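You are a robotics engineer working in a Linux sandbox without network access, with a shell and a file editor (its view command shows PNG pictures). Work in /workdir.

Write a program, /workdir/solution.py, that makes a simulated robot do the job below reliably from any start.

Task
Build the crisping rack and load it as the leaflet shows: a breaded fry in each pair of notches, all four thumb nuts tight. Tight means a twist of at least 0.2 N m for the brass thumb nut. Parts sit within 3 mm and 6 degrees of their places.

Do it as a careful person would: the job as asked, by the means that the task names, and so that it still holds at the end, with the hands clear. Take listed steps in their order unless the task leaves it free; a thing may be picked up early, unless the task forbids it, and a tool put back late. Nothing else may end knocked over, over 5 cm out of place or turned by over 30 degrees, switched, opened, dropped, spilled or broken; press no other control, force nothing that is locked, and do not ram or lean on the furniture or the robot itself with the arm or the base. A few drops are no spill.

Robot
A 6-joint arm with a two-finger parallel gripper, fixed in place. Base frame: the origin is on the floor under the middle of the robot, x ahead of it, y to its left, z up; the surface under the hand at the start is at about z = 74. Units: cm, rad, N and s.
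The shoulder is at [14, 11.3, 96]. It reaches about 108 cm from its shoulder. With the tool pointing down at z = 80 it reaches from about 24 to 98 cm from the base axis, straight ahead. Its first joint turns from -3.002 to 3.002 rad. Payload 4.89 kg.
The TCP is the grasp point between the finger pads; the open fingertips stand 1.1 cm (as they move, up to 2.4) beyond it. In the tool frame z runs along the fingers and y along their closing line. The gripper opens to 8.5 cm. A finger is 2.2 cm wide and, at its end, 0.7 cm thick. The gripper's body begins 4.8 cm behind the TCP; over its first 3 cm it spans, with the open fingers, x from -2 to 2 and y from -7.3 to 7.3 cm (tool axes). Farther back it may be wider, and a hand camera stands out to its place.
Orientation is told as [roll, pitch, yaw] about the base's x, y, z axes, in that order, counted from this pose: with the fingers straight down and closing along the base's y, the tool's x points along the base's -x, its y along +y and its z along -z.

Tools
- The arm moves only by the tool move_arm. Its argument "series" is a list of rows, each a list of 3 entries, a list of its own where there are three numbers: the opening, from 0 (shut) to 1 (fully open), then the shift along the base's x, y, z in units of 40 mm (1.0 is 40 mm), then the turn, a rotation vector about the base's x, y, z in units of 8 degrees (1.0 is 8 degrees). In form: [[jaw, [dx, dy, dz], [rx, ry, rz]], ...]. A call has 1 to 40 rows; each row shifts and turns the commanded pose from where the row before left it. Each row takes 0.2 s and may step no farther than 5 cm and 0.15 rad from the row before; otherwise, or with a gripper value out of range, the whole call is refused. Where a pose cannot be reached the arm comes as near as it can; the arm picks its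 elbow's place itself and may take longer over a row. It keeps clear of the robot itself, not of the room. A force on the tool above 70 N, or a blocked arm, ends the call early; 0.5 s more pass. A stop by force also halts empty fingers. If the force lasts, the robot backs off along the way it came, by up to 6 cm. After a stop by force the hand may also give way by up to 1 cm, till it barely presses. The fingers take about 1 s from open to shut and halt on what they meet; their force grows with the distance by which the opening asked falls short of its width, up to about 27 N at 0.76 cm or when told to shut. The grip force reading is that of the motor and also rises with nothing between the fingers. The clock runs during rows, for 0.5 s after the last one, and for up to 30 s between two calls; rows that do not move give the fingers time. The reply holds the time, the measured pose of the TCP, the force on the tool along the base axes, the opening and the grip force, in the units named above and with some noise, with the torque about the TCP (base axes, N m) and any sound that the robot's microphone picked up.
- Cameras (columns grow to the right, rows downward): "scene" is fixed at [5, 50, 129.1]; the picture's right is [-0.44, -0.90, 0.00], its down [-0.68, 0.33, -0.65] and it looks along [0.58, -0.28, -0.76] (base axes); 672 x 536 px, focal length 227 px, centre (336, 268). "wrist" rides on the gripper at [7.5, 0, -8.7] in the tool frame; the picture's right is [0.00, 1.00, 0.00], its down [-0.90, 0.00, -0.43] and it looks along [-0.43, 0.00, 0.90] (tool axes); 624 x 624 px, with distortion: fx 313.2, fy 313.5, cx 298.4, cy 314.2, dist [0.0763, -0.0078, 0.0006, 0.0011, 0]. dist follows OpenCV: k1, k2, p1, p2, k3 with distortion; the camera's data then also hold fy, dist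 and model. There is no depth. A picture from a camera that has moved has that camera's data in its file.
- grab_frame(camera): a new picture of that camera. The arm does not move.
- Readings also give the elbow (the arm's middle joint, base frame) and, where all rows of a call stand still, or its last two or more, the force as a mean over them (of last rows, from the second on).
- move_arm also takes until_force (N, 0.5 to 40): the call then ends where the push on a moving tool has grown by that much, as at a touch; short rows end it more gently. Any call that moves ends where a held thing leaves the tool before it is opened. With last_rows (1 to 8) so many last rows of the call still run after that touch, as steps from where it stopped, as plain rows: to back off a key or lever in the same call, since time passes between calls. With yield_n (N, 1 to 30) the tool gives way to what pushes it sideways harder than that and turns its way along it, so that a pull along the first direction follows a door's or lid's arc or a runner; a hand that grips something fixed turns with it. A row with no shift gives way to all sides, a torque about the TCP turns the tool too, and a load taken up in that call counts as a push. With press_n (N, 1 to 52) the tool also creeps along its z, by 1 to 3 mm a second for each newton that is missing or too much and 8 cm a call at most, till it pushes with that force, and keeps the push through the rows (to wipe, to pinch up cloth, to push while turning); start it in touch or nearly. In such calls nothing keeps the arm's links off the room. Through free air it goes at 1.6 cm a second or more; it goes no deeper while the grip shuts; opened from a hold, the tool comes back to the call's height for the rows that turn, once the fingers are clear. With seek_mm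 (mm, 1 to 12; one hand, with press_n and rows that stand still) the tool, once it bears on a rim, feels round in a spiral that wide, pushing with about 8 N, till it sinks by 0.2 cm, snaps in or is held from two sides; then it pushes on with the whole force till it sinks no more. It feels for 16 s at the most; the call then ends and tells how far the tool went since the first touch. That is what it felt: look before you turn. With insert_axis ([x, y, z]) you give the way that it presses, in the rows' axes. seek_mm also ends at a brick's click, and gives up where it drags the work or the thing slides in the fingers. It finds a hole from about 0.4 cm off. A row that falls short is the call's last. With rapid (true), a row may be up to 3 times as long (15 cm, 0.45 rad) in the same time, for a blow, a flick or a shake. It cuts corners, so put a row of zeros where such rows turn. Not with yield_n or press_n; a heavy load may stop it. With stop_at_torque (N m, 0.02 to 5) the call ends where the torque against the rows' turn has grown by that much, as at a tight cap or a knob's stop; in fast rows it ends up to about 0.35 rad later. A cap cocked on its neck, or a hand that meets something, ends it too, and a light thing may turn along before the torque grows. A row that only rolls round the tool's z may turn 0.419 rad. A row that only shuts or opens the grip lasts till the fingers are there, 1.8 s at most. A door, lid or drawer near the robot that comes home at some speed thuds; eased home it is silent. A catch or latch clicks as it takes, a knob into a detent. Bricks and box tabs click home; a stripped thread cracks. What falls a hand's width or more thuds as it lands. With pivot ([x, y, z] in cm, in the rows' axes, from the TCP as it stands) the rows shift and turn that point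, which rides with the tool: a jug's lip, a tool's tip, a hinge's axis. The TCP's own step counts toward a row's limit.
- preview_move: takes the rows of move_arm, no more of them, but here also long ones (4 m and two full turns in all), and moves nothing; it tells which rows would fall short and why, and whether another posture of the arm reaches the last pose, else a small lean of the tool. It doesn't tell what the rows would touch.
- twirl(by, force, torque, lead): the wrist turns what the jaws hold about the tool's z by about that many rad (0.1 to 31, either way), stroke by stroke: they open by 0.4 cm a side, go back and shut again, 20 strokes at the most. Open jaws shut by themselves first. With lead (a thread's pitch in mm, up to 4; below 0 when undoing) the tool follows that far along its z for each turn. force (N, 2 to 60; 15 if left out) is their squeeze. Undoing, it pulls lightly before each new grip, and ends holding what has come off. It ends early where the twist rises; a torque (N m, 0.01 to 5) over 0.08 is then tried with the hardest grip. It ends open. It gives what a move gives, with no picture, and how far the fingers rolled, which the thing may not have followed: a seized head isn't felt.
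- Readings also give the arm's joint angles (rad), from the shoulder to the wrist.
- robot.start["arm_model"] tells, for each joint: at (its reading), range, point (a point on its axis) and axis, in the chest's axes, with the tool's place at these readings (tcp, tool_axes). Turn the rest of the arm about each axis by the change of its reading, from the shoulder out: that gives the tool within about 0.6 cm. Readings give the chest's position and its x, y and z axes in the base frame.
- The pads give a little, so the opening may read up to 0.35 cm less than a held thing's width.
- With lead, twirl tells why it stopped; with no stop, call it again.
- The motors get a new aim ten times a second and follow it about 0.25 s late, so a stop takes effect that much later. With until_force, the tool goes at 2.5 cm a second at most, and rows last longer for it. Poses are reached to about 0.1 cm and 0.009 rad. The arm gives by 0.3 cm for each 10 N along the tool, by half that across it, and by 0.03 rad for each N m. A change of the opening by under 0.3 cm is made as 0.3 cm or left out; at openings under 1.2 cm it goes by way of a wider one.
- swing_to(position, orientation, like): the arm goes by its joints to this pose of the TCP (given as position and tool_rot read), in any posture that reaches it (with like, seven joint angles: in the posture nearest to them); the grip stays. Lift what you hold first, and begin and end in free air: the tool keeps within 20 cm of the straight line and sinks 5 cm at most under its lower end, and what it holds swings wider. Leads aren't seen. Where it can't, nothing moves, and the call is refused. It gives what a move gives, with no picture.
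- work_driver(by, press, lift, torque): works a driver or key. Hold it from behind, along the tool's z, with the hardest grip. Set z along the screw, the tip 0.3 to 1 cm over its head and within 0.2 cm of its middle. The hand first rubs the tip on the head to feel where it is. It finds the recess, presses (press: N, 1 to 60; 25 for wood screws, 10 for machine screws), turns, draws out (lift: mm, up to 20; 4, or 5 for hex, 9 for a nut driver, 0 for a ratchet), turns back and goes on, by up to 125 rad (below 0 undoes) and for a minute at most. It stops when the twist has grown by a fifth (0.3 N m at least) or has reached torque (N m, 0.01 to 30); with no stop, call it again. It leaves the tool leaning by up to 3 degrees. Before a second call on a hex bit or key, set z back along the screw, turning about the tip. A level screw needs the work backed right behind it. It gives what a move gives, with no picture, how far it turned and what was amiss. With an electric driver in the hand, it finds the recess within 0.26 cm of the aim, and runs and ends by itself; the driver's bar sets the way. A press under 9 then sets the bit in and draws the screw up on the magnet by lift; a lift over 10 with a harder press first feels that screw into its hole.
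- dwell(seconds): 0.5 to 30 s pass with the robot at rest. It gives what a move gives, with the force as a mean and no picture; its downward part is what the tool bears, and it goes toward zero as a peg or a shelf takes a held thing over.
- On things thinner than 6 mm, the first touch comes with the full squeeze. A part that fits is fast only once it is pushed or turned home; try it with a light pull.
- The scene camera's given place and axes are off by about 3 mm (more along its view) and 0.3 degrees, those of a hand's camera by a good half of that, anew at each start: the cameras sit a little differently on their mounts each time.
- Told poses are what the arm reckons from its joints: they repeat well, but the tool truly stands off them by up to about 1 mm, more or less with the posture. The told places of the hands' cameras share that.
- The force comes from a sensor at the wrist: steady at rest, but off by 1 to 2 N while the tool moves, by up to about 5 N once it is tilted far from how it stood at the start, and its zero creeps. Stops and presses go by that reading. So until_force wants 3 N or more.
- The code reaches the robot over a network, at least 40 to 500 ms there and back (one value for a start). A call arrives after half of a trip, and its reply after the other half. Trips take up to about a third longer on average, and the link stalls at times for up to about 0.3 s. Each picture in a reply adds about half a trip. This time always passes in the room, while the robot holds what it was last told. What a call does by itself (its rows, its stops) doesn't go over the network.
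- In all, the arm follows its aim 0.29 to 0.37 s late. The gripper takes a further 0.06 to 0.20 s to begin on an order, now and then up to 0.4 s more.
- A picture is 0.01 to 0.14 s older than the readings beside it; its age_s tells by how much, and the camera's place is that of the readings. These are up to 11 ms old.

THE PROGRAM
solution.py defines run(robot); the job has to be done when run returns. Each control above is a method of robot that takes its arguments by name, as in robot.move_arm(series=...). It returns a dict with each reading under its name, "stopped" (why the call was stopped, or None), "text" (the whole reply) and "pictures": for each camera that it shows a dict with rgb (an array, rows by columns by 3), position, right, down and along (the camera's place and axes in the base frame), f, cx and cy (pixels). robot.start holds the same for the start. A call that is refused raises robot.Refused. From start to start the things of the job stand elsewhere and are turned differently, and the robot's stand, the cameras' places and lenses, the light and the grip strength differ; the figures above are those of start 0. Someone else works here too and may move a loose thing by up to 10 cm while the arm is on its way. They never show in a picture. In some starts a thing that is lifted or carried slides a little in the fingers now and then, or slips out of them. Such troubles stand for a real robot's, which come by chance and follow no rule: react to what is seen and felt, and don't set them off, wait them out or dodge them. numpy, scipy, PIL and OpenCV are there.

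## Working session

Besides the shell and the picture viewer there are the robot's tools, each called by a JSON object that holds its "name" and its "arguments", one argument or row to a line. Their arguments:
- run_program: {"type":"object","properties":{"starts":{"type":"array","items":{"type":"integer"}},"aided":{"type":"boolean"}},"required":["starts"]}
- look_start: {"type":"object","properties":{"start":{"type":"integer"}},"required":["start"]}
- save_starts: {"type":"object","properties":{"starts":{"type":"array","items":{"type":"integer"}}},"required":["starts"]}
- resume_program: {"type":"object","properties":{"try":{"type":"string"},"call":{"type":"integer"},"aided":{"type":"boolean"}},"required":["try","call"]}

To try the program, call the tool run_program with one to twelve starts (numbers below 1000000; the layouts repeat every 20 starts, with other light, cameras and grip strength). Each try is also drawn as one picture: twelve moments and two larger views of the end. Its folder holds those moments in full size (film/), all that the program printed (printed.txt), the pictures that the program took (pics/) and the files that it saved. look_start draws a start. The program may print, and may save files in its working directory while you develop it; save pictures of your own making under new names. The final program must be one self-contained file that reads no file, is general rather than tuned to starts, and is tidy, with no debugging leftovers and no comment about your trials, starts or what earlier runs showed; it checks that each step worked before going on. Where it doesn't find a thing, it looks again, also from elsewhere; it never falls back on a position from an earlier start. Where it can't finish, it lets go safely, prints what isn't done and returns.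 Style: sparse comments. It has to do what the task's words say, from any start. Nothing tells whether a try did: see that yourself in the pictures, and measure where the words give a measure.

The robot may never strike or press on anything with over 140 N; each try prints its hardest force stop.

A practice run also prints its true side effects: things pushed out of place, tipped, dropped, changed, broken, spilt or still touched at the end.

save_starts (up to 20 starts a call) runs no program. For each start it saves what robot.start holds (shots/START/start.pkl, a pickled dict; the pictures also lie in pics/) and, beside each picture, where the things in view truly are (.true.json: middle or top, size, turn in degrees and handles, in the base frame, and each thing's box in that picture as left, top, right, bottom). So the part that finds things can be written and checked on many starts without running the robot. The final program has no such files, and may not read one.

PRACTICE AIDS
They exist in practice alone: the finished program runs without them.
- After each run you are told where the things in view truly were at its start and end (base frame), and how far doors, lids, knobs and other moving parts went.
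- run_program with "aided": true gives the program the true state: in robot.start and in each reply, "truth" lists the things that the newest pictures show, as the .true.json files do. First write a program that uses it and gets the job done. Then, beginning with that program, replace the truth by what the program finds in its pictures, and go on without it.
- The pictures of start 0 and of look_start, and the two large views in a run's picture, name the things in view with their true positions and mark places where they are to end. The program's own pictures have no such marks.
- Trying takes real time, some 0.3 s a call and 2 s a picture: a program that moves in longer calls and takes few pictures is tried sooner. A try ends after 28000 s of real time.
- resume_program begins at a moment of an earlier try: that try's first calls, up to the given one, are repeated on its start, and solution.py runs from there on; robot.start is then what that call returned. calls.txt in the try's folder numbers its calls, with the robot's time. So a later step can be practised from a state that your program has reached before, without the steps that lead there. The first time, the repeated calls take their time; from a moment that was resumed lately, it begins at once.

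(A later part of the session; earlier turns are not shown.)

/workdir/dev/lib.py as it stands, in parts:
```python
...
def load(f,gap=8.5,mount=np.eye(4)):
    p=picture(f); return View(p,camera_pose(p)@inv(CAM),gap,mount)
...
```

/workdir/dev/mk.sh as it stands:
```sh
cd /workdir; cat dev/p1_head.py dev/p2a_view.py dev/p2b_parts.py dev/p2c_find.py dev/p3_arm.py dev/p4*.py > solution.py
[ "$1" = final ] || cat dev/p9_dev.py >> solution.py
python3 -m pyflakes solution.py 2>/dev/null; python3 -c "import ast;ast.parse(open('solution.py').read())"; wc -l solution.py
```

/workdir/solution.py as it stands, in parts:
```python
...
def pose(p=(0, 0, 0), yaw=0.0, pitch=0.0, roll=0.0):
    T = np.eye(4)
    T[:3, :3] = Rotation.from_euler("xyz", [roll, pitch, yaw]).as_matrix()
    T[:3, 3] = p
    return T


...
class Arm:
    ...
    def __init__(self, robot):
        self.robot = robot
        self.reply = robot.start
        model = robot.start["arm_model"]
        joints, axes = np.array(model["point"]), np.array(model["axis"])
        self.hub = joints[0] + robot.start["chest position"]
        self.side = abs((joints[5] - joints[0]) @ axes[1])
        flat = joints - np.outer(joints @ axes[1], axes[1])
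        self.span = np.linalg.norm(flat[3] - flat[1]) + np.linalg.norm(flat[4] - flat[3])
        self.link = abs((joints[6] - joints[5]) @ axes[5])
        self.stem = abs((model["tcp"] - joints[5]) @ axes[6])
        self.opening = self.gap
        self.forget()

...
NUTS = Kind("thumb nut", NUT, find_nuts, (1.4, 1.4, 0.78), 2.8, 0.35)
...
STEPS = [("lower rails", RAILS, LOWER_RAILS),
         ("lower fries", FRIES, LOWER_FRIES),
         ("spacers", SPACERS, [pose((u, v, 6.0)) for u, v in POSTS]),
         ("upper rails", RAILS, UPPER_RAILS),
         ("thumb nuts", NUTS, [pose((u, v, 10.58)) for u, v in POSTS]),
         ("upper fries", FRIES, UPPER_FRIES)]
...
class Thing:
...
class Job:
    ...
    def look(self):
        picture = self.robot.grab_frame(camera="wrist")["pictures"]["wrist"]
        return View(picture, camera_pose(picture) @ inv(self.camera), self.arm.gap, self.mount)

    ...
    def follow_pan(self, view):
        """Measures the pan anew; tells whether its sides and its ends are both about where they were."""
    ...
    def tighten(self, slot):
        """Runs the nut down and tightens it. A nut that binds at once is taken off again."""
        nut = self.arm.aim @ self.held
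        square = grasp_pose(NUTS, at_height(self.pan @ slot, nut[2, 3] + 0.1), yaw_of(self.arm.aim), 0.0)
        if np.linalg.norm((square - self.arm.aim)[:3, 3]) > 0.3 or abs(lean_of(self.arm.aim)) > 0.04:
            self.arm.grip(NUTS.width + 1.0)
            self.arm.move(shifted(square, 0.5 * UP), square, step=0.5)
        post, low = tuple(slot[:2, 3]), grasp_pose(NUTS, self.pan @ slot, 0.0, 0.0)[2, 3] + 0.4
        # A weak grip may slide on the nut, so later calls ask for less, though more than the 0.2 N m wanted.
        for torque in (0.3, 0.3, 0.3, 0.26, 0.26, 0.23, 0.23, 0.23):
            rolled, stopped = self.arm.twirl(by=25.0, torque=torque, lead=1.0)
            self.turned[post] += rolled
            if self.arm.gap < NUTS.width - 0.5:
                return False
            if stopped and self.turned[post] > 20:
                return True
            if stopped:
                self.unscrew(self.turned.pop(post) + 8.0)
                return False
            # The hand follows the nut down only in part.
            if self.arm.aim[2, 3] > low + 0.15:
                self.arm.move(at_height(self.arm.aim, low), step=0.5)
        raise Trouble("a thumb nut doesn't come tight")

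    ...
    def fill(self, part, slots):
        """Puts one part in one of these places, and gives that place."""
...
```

```bash
cd /workdir && grep -l "cal.pkl" dev/*.py dev/*.sh; echo; cat dev/rec3.py | head -60; echo ------; cat dev/quick.py | head -60; ls runs/046_start502; grep -n "^mount" -A22 runs/046_start502/log.txt | cut -c1-150 | head -26
```

```text
dev/loglib.py
dev/p9_dev.py
dev/t42.py
dev/working.py

import sys,re,glob
for f in sorted(glob.glob(f'/workdir/runs/{sys.argv[1]}_*/log.txt')):
    s=f.split('/')[3].split('start')[1]
    if len(sys.argv)>2 and s not in sys.argv[2:]: continue
    out=[]; inpd=False; end=[]
    for l in open(f):
        l=l.strip()
        if l.startswith('DROP'): out.append('\n  DROP '+l[5:]+':')
        m=re.match(r'> pick (\D+)<(\S+) (\S+)',l)
        if m: out.append('%s(%.0f,%.0f)'%(m[1],float(m[2]),float(m[3])))
        if l.startswith('< pick -> False'): out.append('(x)')
        if l.startswith('= examine') and 'False' in l: out.append('(ex)')
        if l.startswith('> put_down'): inpd=True
        if l.startswith('< put_down'): inpd=False
        if inpd and l.startswith('= lower'): out.append('[%s]'%l.split()[-1])
        if 'left the tool' in l: out.append('SLIP')
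        if l.startswith('GOT'): out.append('GOT')
        if l.startswith('< search') and 'True} -> False' in l: out.append('NOTFOUND')
        if l.startswith('END'): end.append(l[4:].split('<')[0])
        if 'Traceback' in l: out.append('CRASH')
    print(s,' '.join(out)); print('  END',{k:end.count(k) for k in set(end)})
------
def _quick(self, slot):
    return True
Job.tighten = _quick
_seated = Job.seated
def _s2(self, view, kind, slot):
    return _seated(self, view, kind, shifted(slot, 0.6 * UP) if kind is NUTS else slot)
Job.seated = _s2
cal.pkl
calls.txt
film
film.png
log.txt
pics
printed.txt
solution.py
33:mount <0.00 0.07 -0.16|0.000 0.000 -0.002> pan <54.57 24.61 74.00|0.000 0.000 2.390> leaflet <72.16 39.70 74.00|0.000 0.000 -0.742>
34-   fry<69.42 5.99 75.30|0.000 0.000 0.627> 3
35-   thumb nut<38.24 21.90 74.78|0.000 0.000 0.000> 6
36-   thumb nut<48.76 9.22 74.78|0.000 0.000 0.000> 7
37-   thumb nut<69.53 35.69 74.78|0.000 0.000 0.000> 8
38-   fry<75.24 -2.70 75.30|0.000 0.000 0.606> 3
39-   fry<72.34 1.65 75.30|0.000 0.000 0.558> 3
40-   spacer<46.90 50.75 76.00|0.000 0.000 0.000> 5
41-   fry<86.46 4.86 75.30|0.000 0.000 0.554> 3
42-   fry<89.38 0.55 75.30|0.000 0.000 0.607> 3
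43-   spacer<58.51 47.07 76.00|0.000 0.000 0.000> 5
44-   spacer<44.35 7.81 76.00|0.000 0.000 0.000> 3
45-   thumb nut<31.11 20.75 74.78|0.000 0.000 0.000> 5
46-   rail<35.19 49.20 74.90|0.000 0.000 2.341> 3
47-   rail<28.01 41.15 74.90|0.000 0.000 2.381> 3
48-   rail<30.33 46.20 74.90|0.000 0.000 2.386> 3
49-   rail<25.11 34.19 74.90|0.000 0.000 2.294> 2
50-   fry<83.51 9.18 75.30|0.000 0.000 0.643> 2
51-   fry<80.57 13.52 75.30|0.000 0.000 0.578> 2
52-   fry<78.15 -7.00 75.30|0.000 0.000 0.531> 2
53-> fill rail (<0.00 -3.60 3.10|0.000 0.000 0.000> <0.00 3.60 3.10|0.000 0.000 0.000>)
54- = choose rail (<0.00 -3.60 3.10|0.000 0.000 0.000> <0.00 3.60 3.10|0.000 0.000 0.000>) -> (rail<35.19 49.20 74.90|0.000 0.000 2.341> <0.00 -3.60 3
55- > pick rail<35.19 49.20 74.90|0.000 0.000 2.341> <0.00 -3.60 3.10|0.000 0.000 0.000>
```

{"name": "save_starts", "arguments": {
  "starts": [502]
}}

```text
shots/502: start.pkl, pics/000_scene.true.json, pics/000_wrist.true.json
```

```bash
cd /workdir && cat > dev/nutcase.py <<'E'
import sys, pickle, base64, numpy as np
mode = sys.argv[1]
s = pickle.load(open('/workdir/shots/502/start.pkl', 'rb'))
mount, pan, camera = pickle.load(open('/workdir/runs/046_start502/cal.pkl', 'rb'))
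blob = base64.b64encode(pickle.dumps(({k: (np.array(v).tolist()) for k, v in s['arm_model'].items()}, mount.tolist(), pan.tolist(), camera.tolist()))).decode()
src = open('/workdir/solution.py').read()
if mode == 'B':
    assert 'if self.arm.aim[2, 3] > low + 0.15:' in src
    src = src.replace('if self.arm.aim[2, 3] > low + 0.15:', 'if False:')
src += f'''
import pickle, base64
def _run(robot):
    model, mount, pan, camera = pickle.loads(base64.b64decode("{blob}"))
    robot.start = dict(robot.start, arm_model=model, pictures=robot.grab_frame(camera="wrist")["pictures"])
    job = Job(robot)
    job.camera, job.mount, job.pan = np.array(camera), np.array(mount), np.array(pan)
    job.arm.opening = 0.0
    job.follow_pan(job.look())
    job.built = [(kind, slot) for _, kind, slots in STEPS[:4] for slot in slots]
    job.loose = [Thing(NUTS, pose((69.53, 35.69, 74.78)))]
    job.loose[0].sightings = 3
    slot = pose((-11.5, 3.6, 10.58))
    pick = job.pick
    def first(thing, slot):
        job.pick = pick
        job.kind, job.held, job.taken_at = NUTS, pose((0, 0, 1.98)) @ pose(pitch=np.pi), job.arm.aim
        return True
    job.pick = first
    job.fill(NUTS, [slot])
    print("filled", dict(job.turned))
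'''
open('/workdir/solution.py', 'w').write(src)
E
sh dev/mk.sh && python3 dev/nutcase.py A && python3 -m pyflakes solution.py
```

```text
1653 solution.py
python3.13: No module named pyflakes
```

{"name": "resume_program", "arguments": {
  "try": "044_start502",
  "call": 216,
  "aided": true
}}

```text
start 502: the program ran to its end; ended at 835 s after 9 calls; force stops 0; side effects: none; picture: runs/048_start502/film.png
truly, at the start (base frame, cm): drip pan middle [54.5, 24.5, 79.6], turned -43.0 degrees; notched rail middle [25.1, 34.1, 74.9], turned -49.0 degrees; rack spacer middle [58.5, 47.0, 76.0], turned 143.0 degrees; notched rail middle [28.0, 41.1, 74.9], turned -44.0 degrees; rack spacer middle [32.8, 67.6, 76.0], turned 106.0 degrees; notched rail middle [30.3, 46.1, 74.9], turned -43.0 degrees; rack spacer middle [46.9, 50.6, 76.0], turned 105.0 degrees; notched rail middle [35.2, 49.1, 74.9], turned -46.0 degrees; rack spacer middle [44.3, 7.7, 76.0], turned -143.0 degrees; breaded fry middle [69.3, 5.9, 75.3], turned -54.0 degrees; breaded fry middle [72.2, 1.6, 75.3], turned -58.0 degrees; breaded fry middle [75.1, -2.8, 75.3], turned -55.0 degrees; breaded fry middle [78.1, -7.1, 75.3], turned -59.0 degrees; breaded fry middle [80.5, 13.4, 75.3], turned -57.0 degrees; breaded fry middle [83.4, 9.0, 75.3], turned -53.0 degrees; breaded fry middle [86.3, 4.7, 75.3], turned -58.0 degrees
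truly, at the end (base frame, cm): drip pan middle [54.4, 24.4, 79.6], turned -44.0 degrees; notched rail middle [51.9, 21.9, 77.1], turned -44.0 degrees; rack spacer middle [48.6, 34.9, 80.0], turned 160.0 degrees; notched rail middle [56.9, 27.1, 82.9], turned -44.0 degrees; rack spacer middle [65.2, 19.1, 80.0], turned 92.0 degrees; notched rail middle [52.0, 21.8, 82.9], turned 136.0 degrees; rack spacer middle [43.6, 29.7, 80.0], turned 113.0 degrees; notched rail middle [56.9, 27.0, 77.1], turned 136.0 degrees; rack spacer middle [60.1, 13.8, 80.0], turned -81.0 degrees; breaded fry middle [59.1, 19.8, 77.9], turned -44.0 degrees; breaded fry middle [52.8, 25.9, 77.9], turned -44.0 degrees; breaded fry middle [75.1, -2.8, 75.3], turned -55.0 degrees; breaded fry middle [78.1, -7.1, 75.3], turned -59.0 degrees; breaded fry middle [56.0, 22.9, 77.9], turned -44.0 degrees; breaded fry middle [49.6, 29.0, 77.9], turned -43.0 degrees; breaded fry middle [86.3, 4.7, 75.3], turned -58.0 degrees
filled {(np.float64(-11.5), np.float64(3.6)): 41.592000000000006}
```

```bash
cd /workdir && cut -c1-260 runs/048_start502/log.txt | grep -v TRUE; sh dev/mk.sh && python3 dev/nutcase.py B
```

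```text
#1 picture wrist
#2 picture wrist
= follow_pan view -> True sup 0.89 seen 0.55 <54.38 24.46 74.00|0.000 0.000 2.376>
> fill thumb nut (<-11.50 3.60 10.58|0.000 0.000 0.000>)
 = choose thumb nut (<-11.50 3.60 10.58|0.000 0.000 0.000>) -> (thumb nut<69.53 35.69 74.78|0.000 0.000 0.000> <-11.50 3.60 10.58|0.000 0.000 0.000>) 
 > place <-11.50 3.60 10.58|0.000 0.000 0.000>
  > tighten <-11.50 3.60 10.58|0.000 0.000 0.000>
   #3 twirl 0 {'force': 15.0, 'by': 25.0, 'torque': 0.3, 'lead': 1.0} t 720.2 [60.29, 13.96, 87.76] [-0.012, -0.007, -2.683] F [0.2, -0.1, -0.2] gap 4.07 0.0 fingers rolled: 19.199 | strokes: 7
   #4 move_arm 2  t 721.6 [60.28, 13.96, 86.91] [-0.012, -0.007, -2.683] F [0.5, -0.2, 0.2] gap 4.07 0.0 
   #5 twirl 0 {'force': 15.0, 'by': 25.0, 'torque': 0.3, 'lead': 1.0} t 784.4 [60.23, 13.95, 86.66] [-0.005, 0.007, -2.679] F [0.8, 0.1, 0.3] gap 4.07 0.1 fingers rolled: 15.708 | strokes: 6
   #6 twirl 0 {'force': 15.0, 'by': 25.0, 'torque': 0.3, 'lead': 1.0} t 830.8 [60.17, 13.93, 86.62] [0.007, 0.007, -0.363] F [1.0, 0.0, 0.2] gap 4.07 0.1 fingers rolled: 6.685 | strokes: 5 | stopped: the twist at the wrist rose to the torque asked for
  < tighten -> True 
  #7 move_arm 3  t 832.4 [60.17, 13.93, 86.62] [0.007, 0.007, -0.363] F [0.7, 0.0, 0.3] gap 3.81 0.0 
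 < place -> True 
 #8 move_arm 2  t 833.8 [60.14, 13.94, 88.86] [0.007, 0.005, -0.363] F [0.6, -0.6, -0.5] gap 3.81 0.1 
 #9 picture wrist
 > check thumb nut <-11.50 3.60 10.58|0.000 0.000 0.000> view
  = follow_pan view -> True sup 0.97 seen 0.25 <54.39 24.52 74.00|0.000 0.000 2.380>
  = seated view thumb nut <-11.50 3.60 10.58|0.000 0.000 0.000> -> (True <60.24 13.98 84.61|0.000 0.000 2.380>) sup 0.94 seen 1.00
 < check -> True 
< fill -> <-11.50 3.60 10.58|0.000 0.000 0.000> 
real 325.3817946910858 {'grab_frame': 9.596762895584106, 'twirl': 309.50420355796814, 'move_arm': 6.147444486618042} 0.784281714
1653 solution.py
```

{"name": "resume_program", "arguments": {
  "try": "044_start502",
  "call": 216,
  "aided": true
}}

```text
start 502: the program ran to its end; ended at 875 s after 22 calls; force stops 0; side effects: none; picture: runs/049_start502/film.png
truly, at the start (base frame, cm): drip pan middle [54.5, 24.5, 79.6], turned -43.0 degrees; notched rail middle [25.1, 34.1, 74.9], turned -49.0 degrees; rack spacer middle [58.5, 47.0, 76.0], turned 143.0 degrees; notched rail middle [28.0, 41.1, 74.9], turned -44.0 degrees; rack spacer middle [32.8, 67.6, 76.0], turned 106.0 degrees; notched rail middle [30.3, 46.1, 74.9], turned -43.0 degrees; rack spacer middle [46.9, 50.6, 76.0], turned 105.0 degrees; notched rail middle [35.2, 49.1, 74.9], turned -46.0 degrees; rack spacer middle [44.3, 7.7, 76.0], turned -143.0 degrees; breaded fry middle [69.3, 5.9, 75.3], turned -54.0 degrees; breaded fry middle [72.2, 1.6, 75.3], turned -58.0 degrees; breaded fry middle [75.1, -2.8, 75.3], turned -55.0 degrees; breaded fry middle [78.1, -7.1, 75.3], turned -59.0 degrees; breaded fry middle [80.5, 13.4, 75.3], turned -57.0 degrees; breaded fry middle [83.4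, 9.0, 75.3], turned -53.0 degrees; breaded fry middle [86.3, 4.7, 75.3], turned -58.0 degrees
truly, at the end (base frame, cm): drip pan middle [54.4, 24.4, 79.6], turned -44.0 degrees; notched rail middle [51.9, 21.9, 77.1], turned -44.0 degrees; rack spacer middle [48.6, 34.9, 80.0], turned 160.0 degrees; notched rail middle [56.9, 27.1, 82.9], turned -44.0 degrees; rack spacer middle [65.2, 19.1, 80.0], turned 92.0 degrees; notched rail middle [52.0, 21.8, 82.9], turned 136.0 degrees; rack spacer middle [43.6, 29.7, 80.0], turned 113.0 degrees; notched rail middle [56.9, 27.0, 77.1], turned 136.0 degrees; rack spacer middle [60.1, 13.8, 80.0], turned -81.0 degrees; breaded fry middle [59.1, 19.8, 77.9], turned -44.0 degrees; breaded fry middle [52.8, 25.9, 77.9], turned -44.0 degrees; breaded fry middle [75.1, -2.8, 75.3], turned -55.0 degrees; breaded fry middle [78.1, -7.1, 75.3], turned -59.0 degrees; breaded fry middle [56.0, 22.9, 77.9], turned -44.0 degrees; breaded fry middle [49.6, 29.0, 77.9], turned -43.0 degrees; breaded fry middle [86.3, 4.7, 75.3], turned -58.0 degrees
filled {(np.float64(-11.5), np.float64(3.6)): 41.783}
```

```bash
cd /workdir && cut -c1-230 runs/049_start502/log.txt | grep -v TRUE
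```

```text
#1 picture wrist
#2 picture wrist
= follow_pan view -> True sup 0.89 seen 0.55 <54.38 24.46 74.00|0.000 0.000 2.376>
> fill thumb nut (<-11.50 3.60 10.58|0.000 0.000 0.000>)
 = choose thumb nut (<-11.50 3.60 10.58|0.000 0.000 0.000>) -> (thumb nut<69.53 35.69 74.78|0.000 0.000 0.000> <-11.50 3.60 10.58|0.000 0.000 0.000>) 
 > place <-11.50 3.60 10.58|0.000 0.000 0.000>
  > tighten <-11.50 3.60 10.58|0.000 0.000 0.000>
   #3 twirl 0 {'force': 15.0, 'by': 25.0, 'torque': 0.3, 'lead': 1.0} t 720.5 [60.22, 13.93, 87.78] [-0.009, -0.004, -2.678] F [0.6, -0.1, -0.4] gap 4.07 0.0 fingers rolled: 19.199 | strokes: 7
   #4 twirl 0 {'force': 15.0, 'by': 25.0, 'torque': 0.3, 'lead': 1.0} t 737.1 [60.27, 13.89, 88.09] [0.007, 0.009, 0.464] F [0.3, -0.5, 0.2] gap 0.0 35.3 fingers rolled: 0.0 | strokes: 0 | stopped: the grip shut on nothing
  < tighten -> False 
 < place -> False 
 > check thumb nut <-11.50 3.60 10.58|0.000 0.000 0.000>
  #5 move_arm 1  t 738.4 [60.25, 13.89, 88.96] [0.007, 0.009, 0.464] F [0.4, -0.2, -0.2] gap 0.0 35.4 
  #6 move_arm 12  t 741.8 [64.23, 10.09, 95.52] [0.002, 0.0, -0.768] F [0.5, 0.4, -0.2] gap 8.51 0.1 
  #7 picture wrist
  = follow_pan view -> True sup 0.93 seen 0.49 <54.42 24.54 74.00|0.000 0.000 2.380>
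  = seated view thumb nut <-11.50 3.60 10.58|0.000 0.000 0.000> -> (False <60.27 13.99 85.06|0.000 0.000 2.380>) sup 0.89 seen 1.00
  #8 move_arm 15  t 746.5 [64.02, 17.85, 99.57] [0.002, 0.002, 0.801] F [0.9, -0.9, -0.2] gap 8.51 0.0 
  #9 picture wrist
  = follow_pan view -> True sup 0.99 seen 0.91 <54.38 24.48 74.00|0.000 0.000 2.379>
  = seated view thumb nut <-11.50 3.60 10.58|0.000 0.000 0.000> -> (True <60.22 13.94 84.70|0.000 0.000 2.379>) sup 0.94 seen 1.00
 < check {'fell': True} -> False 
 > search thumb nut
  #10 move_arm 7  t 749.5 [67.86, 19.04, 95.03] [0.004, 0.0, 0.295] F [0.2, -0.4, 0.4] gap 8.51 0.0 
  #11 picture wrist
  stock 1 of tt
  #12 move_arm 21  t 756.4 [64.09, 17.91, 101.95] [-0.002, 0.002, 2.703] F [0.5, 0.0, 0.4] gap 8.51 0.0 
  #13 picture wrist
  stock 2 of ttt
 < search {'everywhere': False} -> True 
 = choose thumb nut (<-11.50 3.60 10.58|0.000 0.000 0.000>) -> (thumb nut<60.27 13.99 85.06|0.000 0.000 2.380> <-11.50 3.60 10.58|0.000 0.000 0.000>) 
 > pick thumb nut<60.27 13.99 85.06|0.000 0.000 2.380> <-11.50 3.60 10.58|0.000 0.000 0.000>
  #14 move_arm 25  t 765.3 [60.33, 14.03, 87.62] [-0.002, 0.0, -0.236] F [0.5, -0.1, 0.6] gap 4.29 0.0 
  = close_in thumb nut<60.27 13.99 85.06|0.000 0.000 2.380> <-11.50 3.60 10.58|0.000 0.000 0.000> -> grasp(-2.07 <60.27 13.99 87.05|0.000 0.000 -0.238> 4.3 thumb nut) 
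  #15 move_arm 1  t 766.5 [60.31, 14.03, 89.21] [-0.002, 0.0, -0.236] F [0.8, -0.5, 0.2] gap 4.29 0.0 
  #16 move_arm 5 {'until_force': 4.0} t 768.6 [60.32, 14.02, 87.04] [-0.002, 0.0, -0.236] F [0.8, -0.3, 0.9] gap 4.29 0.1 
  = lower <60.27 13.99 87.05|0.000 0.000 -0.238> 4.00 -> 0.00 
  #17 move_arm 3  t 770.8 [60.32, 13.93, 87.07] [-0.005, 0.0, -0.236] F [-0.4, -3.1, 1.3] gap 2.66 43.8 
 < pick -> True 
 > place <-11.50 3.60 10.58|0.000 0.000 0.000>
  > tighten <-11.50 3.60 10.58|0.000 0.000 0.000>
   #18 twirl 0 {'force': 15.0, 'by': 25.0, 'torque': 0.3, 'lead': 1.0} t 835.7 [60.15, 13.87, 86.89] [-0.01, -0.009, -2.672] F [0.4, -0.1, 0.2] gap 4.07 0.1 fingers rolled: 18.151 | strokes: 7
   #19 twirl 0 {'force': 15.0, 'by': 25.0, 'torque': 0.3, 'lead': 1.0} t 871.6 [60.23, 13.93, 86.83] [0.002, 0.016, 0.088] F [0.9, 0.1, 0.2] gap 4.07 0.0 fingers rolled: 4.433 | strokes: 4 | stopped: the twist at the wrist rose to
  < tighten -> True 
  #20 move_arm 3  t 873.2 [60.23, 13.93, 86.83] [0.002, 0.016, 0.088] F [0.7, -0.1, 0.1] gap 3.77 0.0 
 < place -> True 
 #21 move_arm 1  t 874.4 [60.21, 13.95, 88.83] [0.002, 0.016, 0.088] F [0.2, -0.4, -0.1] gap 3.77 0.0 
 #22 picture wrist
 > check thumb nut <-11.50 3.60 10.58|0.000 0.000 0.000> view
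  = follow_pan view -> True sup 0.93 seen 0.32 <54.38 24.52 74.00|0.000 0.000 2.378>
  = seated view thumb nut <-11.50 3.60 10.58|0.000 0.000 0.000> -> (True <60.18 13.98 84.62|0.000 0.000 2.378>) sup 1.00 seen 1.00
 < check -> True 
< fill -> <-11.50 3.60 10.58|0.000 0.000 0.000> 
real 337.47476506233215 {'grab_frame': 16.27013373374939, 'twirl': 287.990113735199, 'move_arm': 29.808842420578003} 4.088330502
```

```bash
cd /workdir && sh dev/mk.sh final && cp solution.py dev/final_050.py && diff solution.py dev/final_044.py; tail -12 solution.py; grep -n "open(\|pickle\|truth" solution.py; awk 'length > 122' solution.py | wc -l
```

```text
1568 solution.py
973c973
<         self.handled, self.turned = collections.defaultdict(list), collections.defaultdict(float)
---
>         self.handled = collections.defaultdict(list)
1435c1435
<         post, low = tuple(slot[:2, 3]), grasp_pose(NUTS, self.pan @ slot, 0.0, 0.0)[2, 3] + 0.4
---
>         turned = 0.0
1439c1439
<             self.turned[post] += rolled
---
>             turned += rolled
1442,1443d1441
<             if stopped and self.turned[post] > 20:
<                 return True
1445c1443,1445
<                 self.unscrew(self.turned.pop(post) + 8.0)
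---
>                 if turned > 20:
>                     return True
>                 self.arm.twirl(by=-turned - 8.0, torque=0.5, lead=-1.0)
1447,1449d1446
<             # The hand follows the nut down only in part.
<             if self.arm.aim[2, 3] > low + 0.15:
<                 self.arm.move(at_height(self.arm.aim, low), step=0.5)
1452,1457d1448
<     def unscrew(self, angle):
<         for _ in range(3):
<             angle -= self.arm.twirl(by=-angle, torque=0.5, lead=-1.0)[0]
<             if angle < 1.0 or self.arm.gap < NUTS.width + 0.25:
<                 break
< 
1469c1460
<             seat = self.line_up(slot, turns[0][1]) if abs(self.arm.gap - kind.width) < 0.7 else None
---
>             seat = self.line_up(slot, turns[0][1])
        self.travel(tool_pose(spot, azimuth), FULL_GAP)


def run(robot):
    job = Job(robot)
    for stage in (job.build, job.withdraw):
        try:
            stage()
        except Exception as trouble:
            print("Stopped:", trouble)
    undone = [f"{len(job.missing(slots))} of the {name}" for name, _, slots in STEPS if job.missing(slots)]
    print("Not done: " + ", ".join(undone) if undone else "The rack is built, tightened and loaded.")
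0
```

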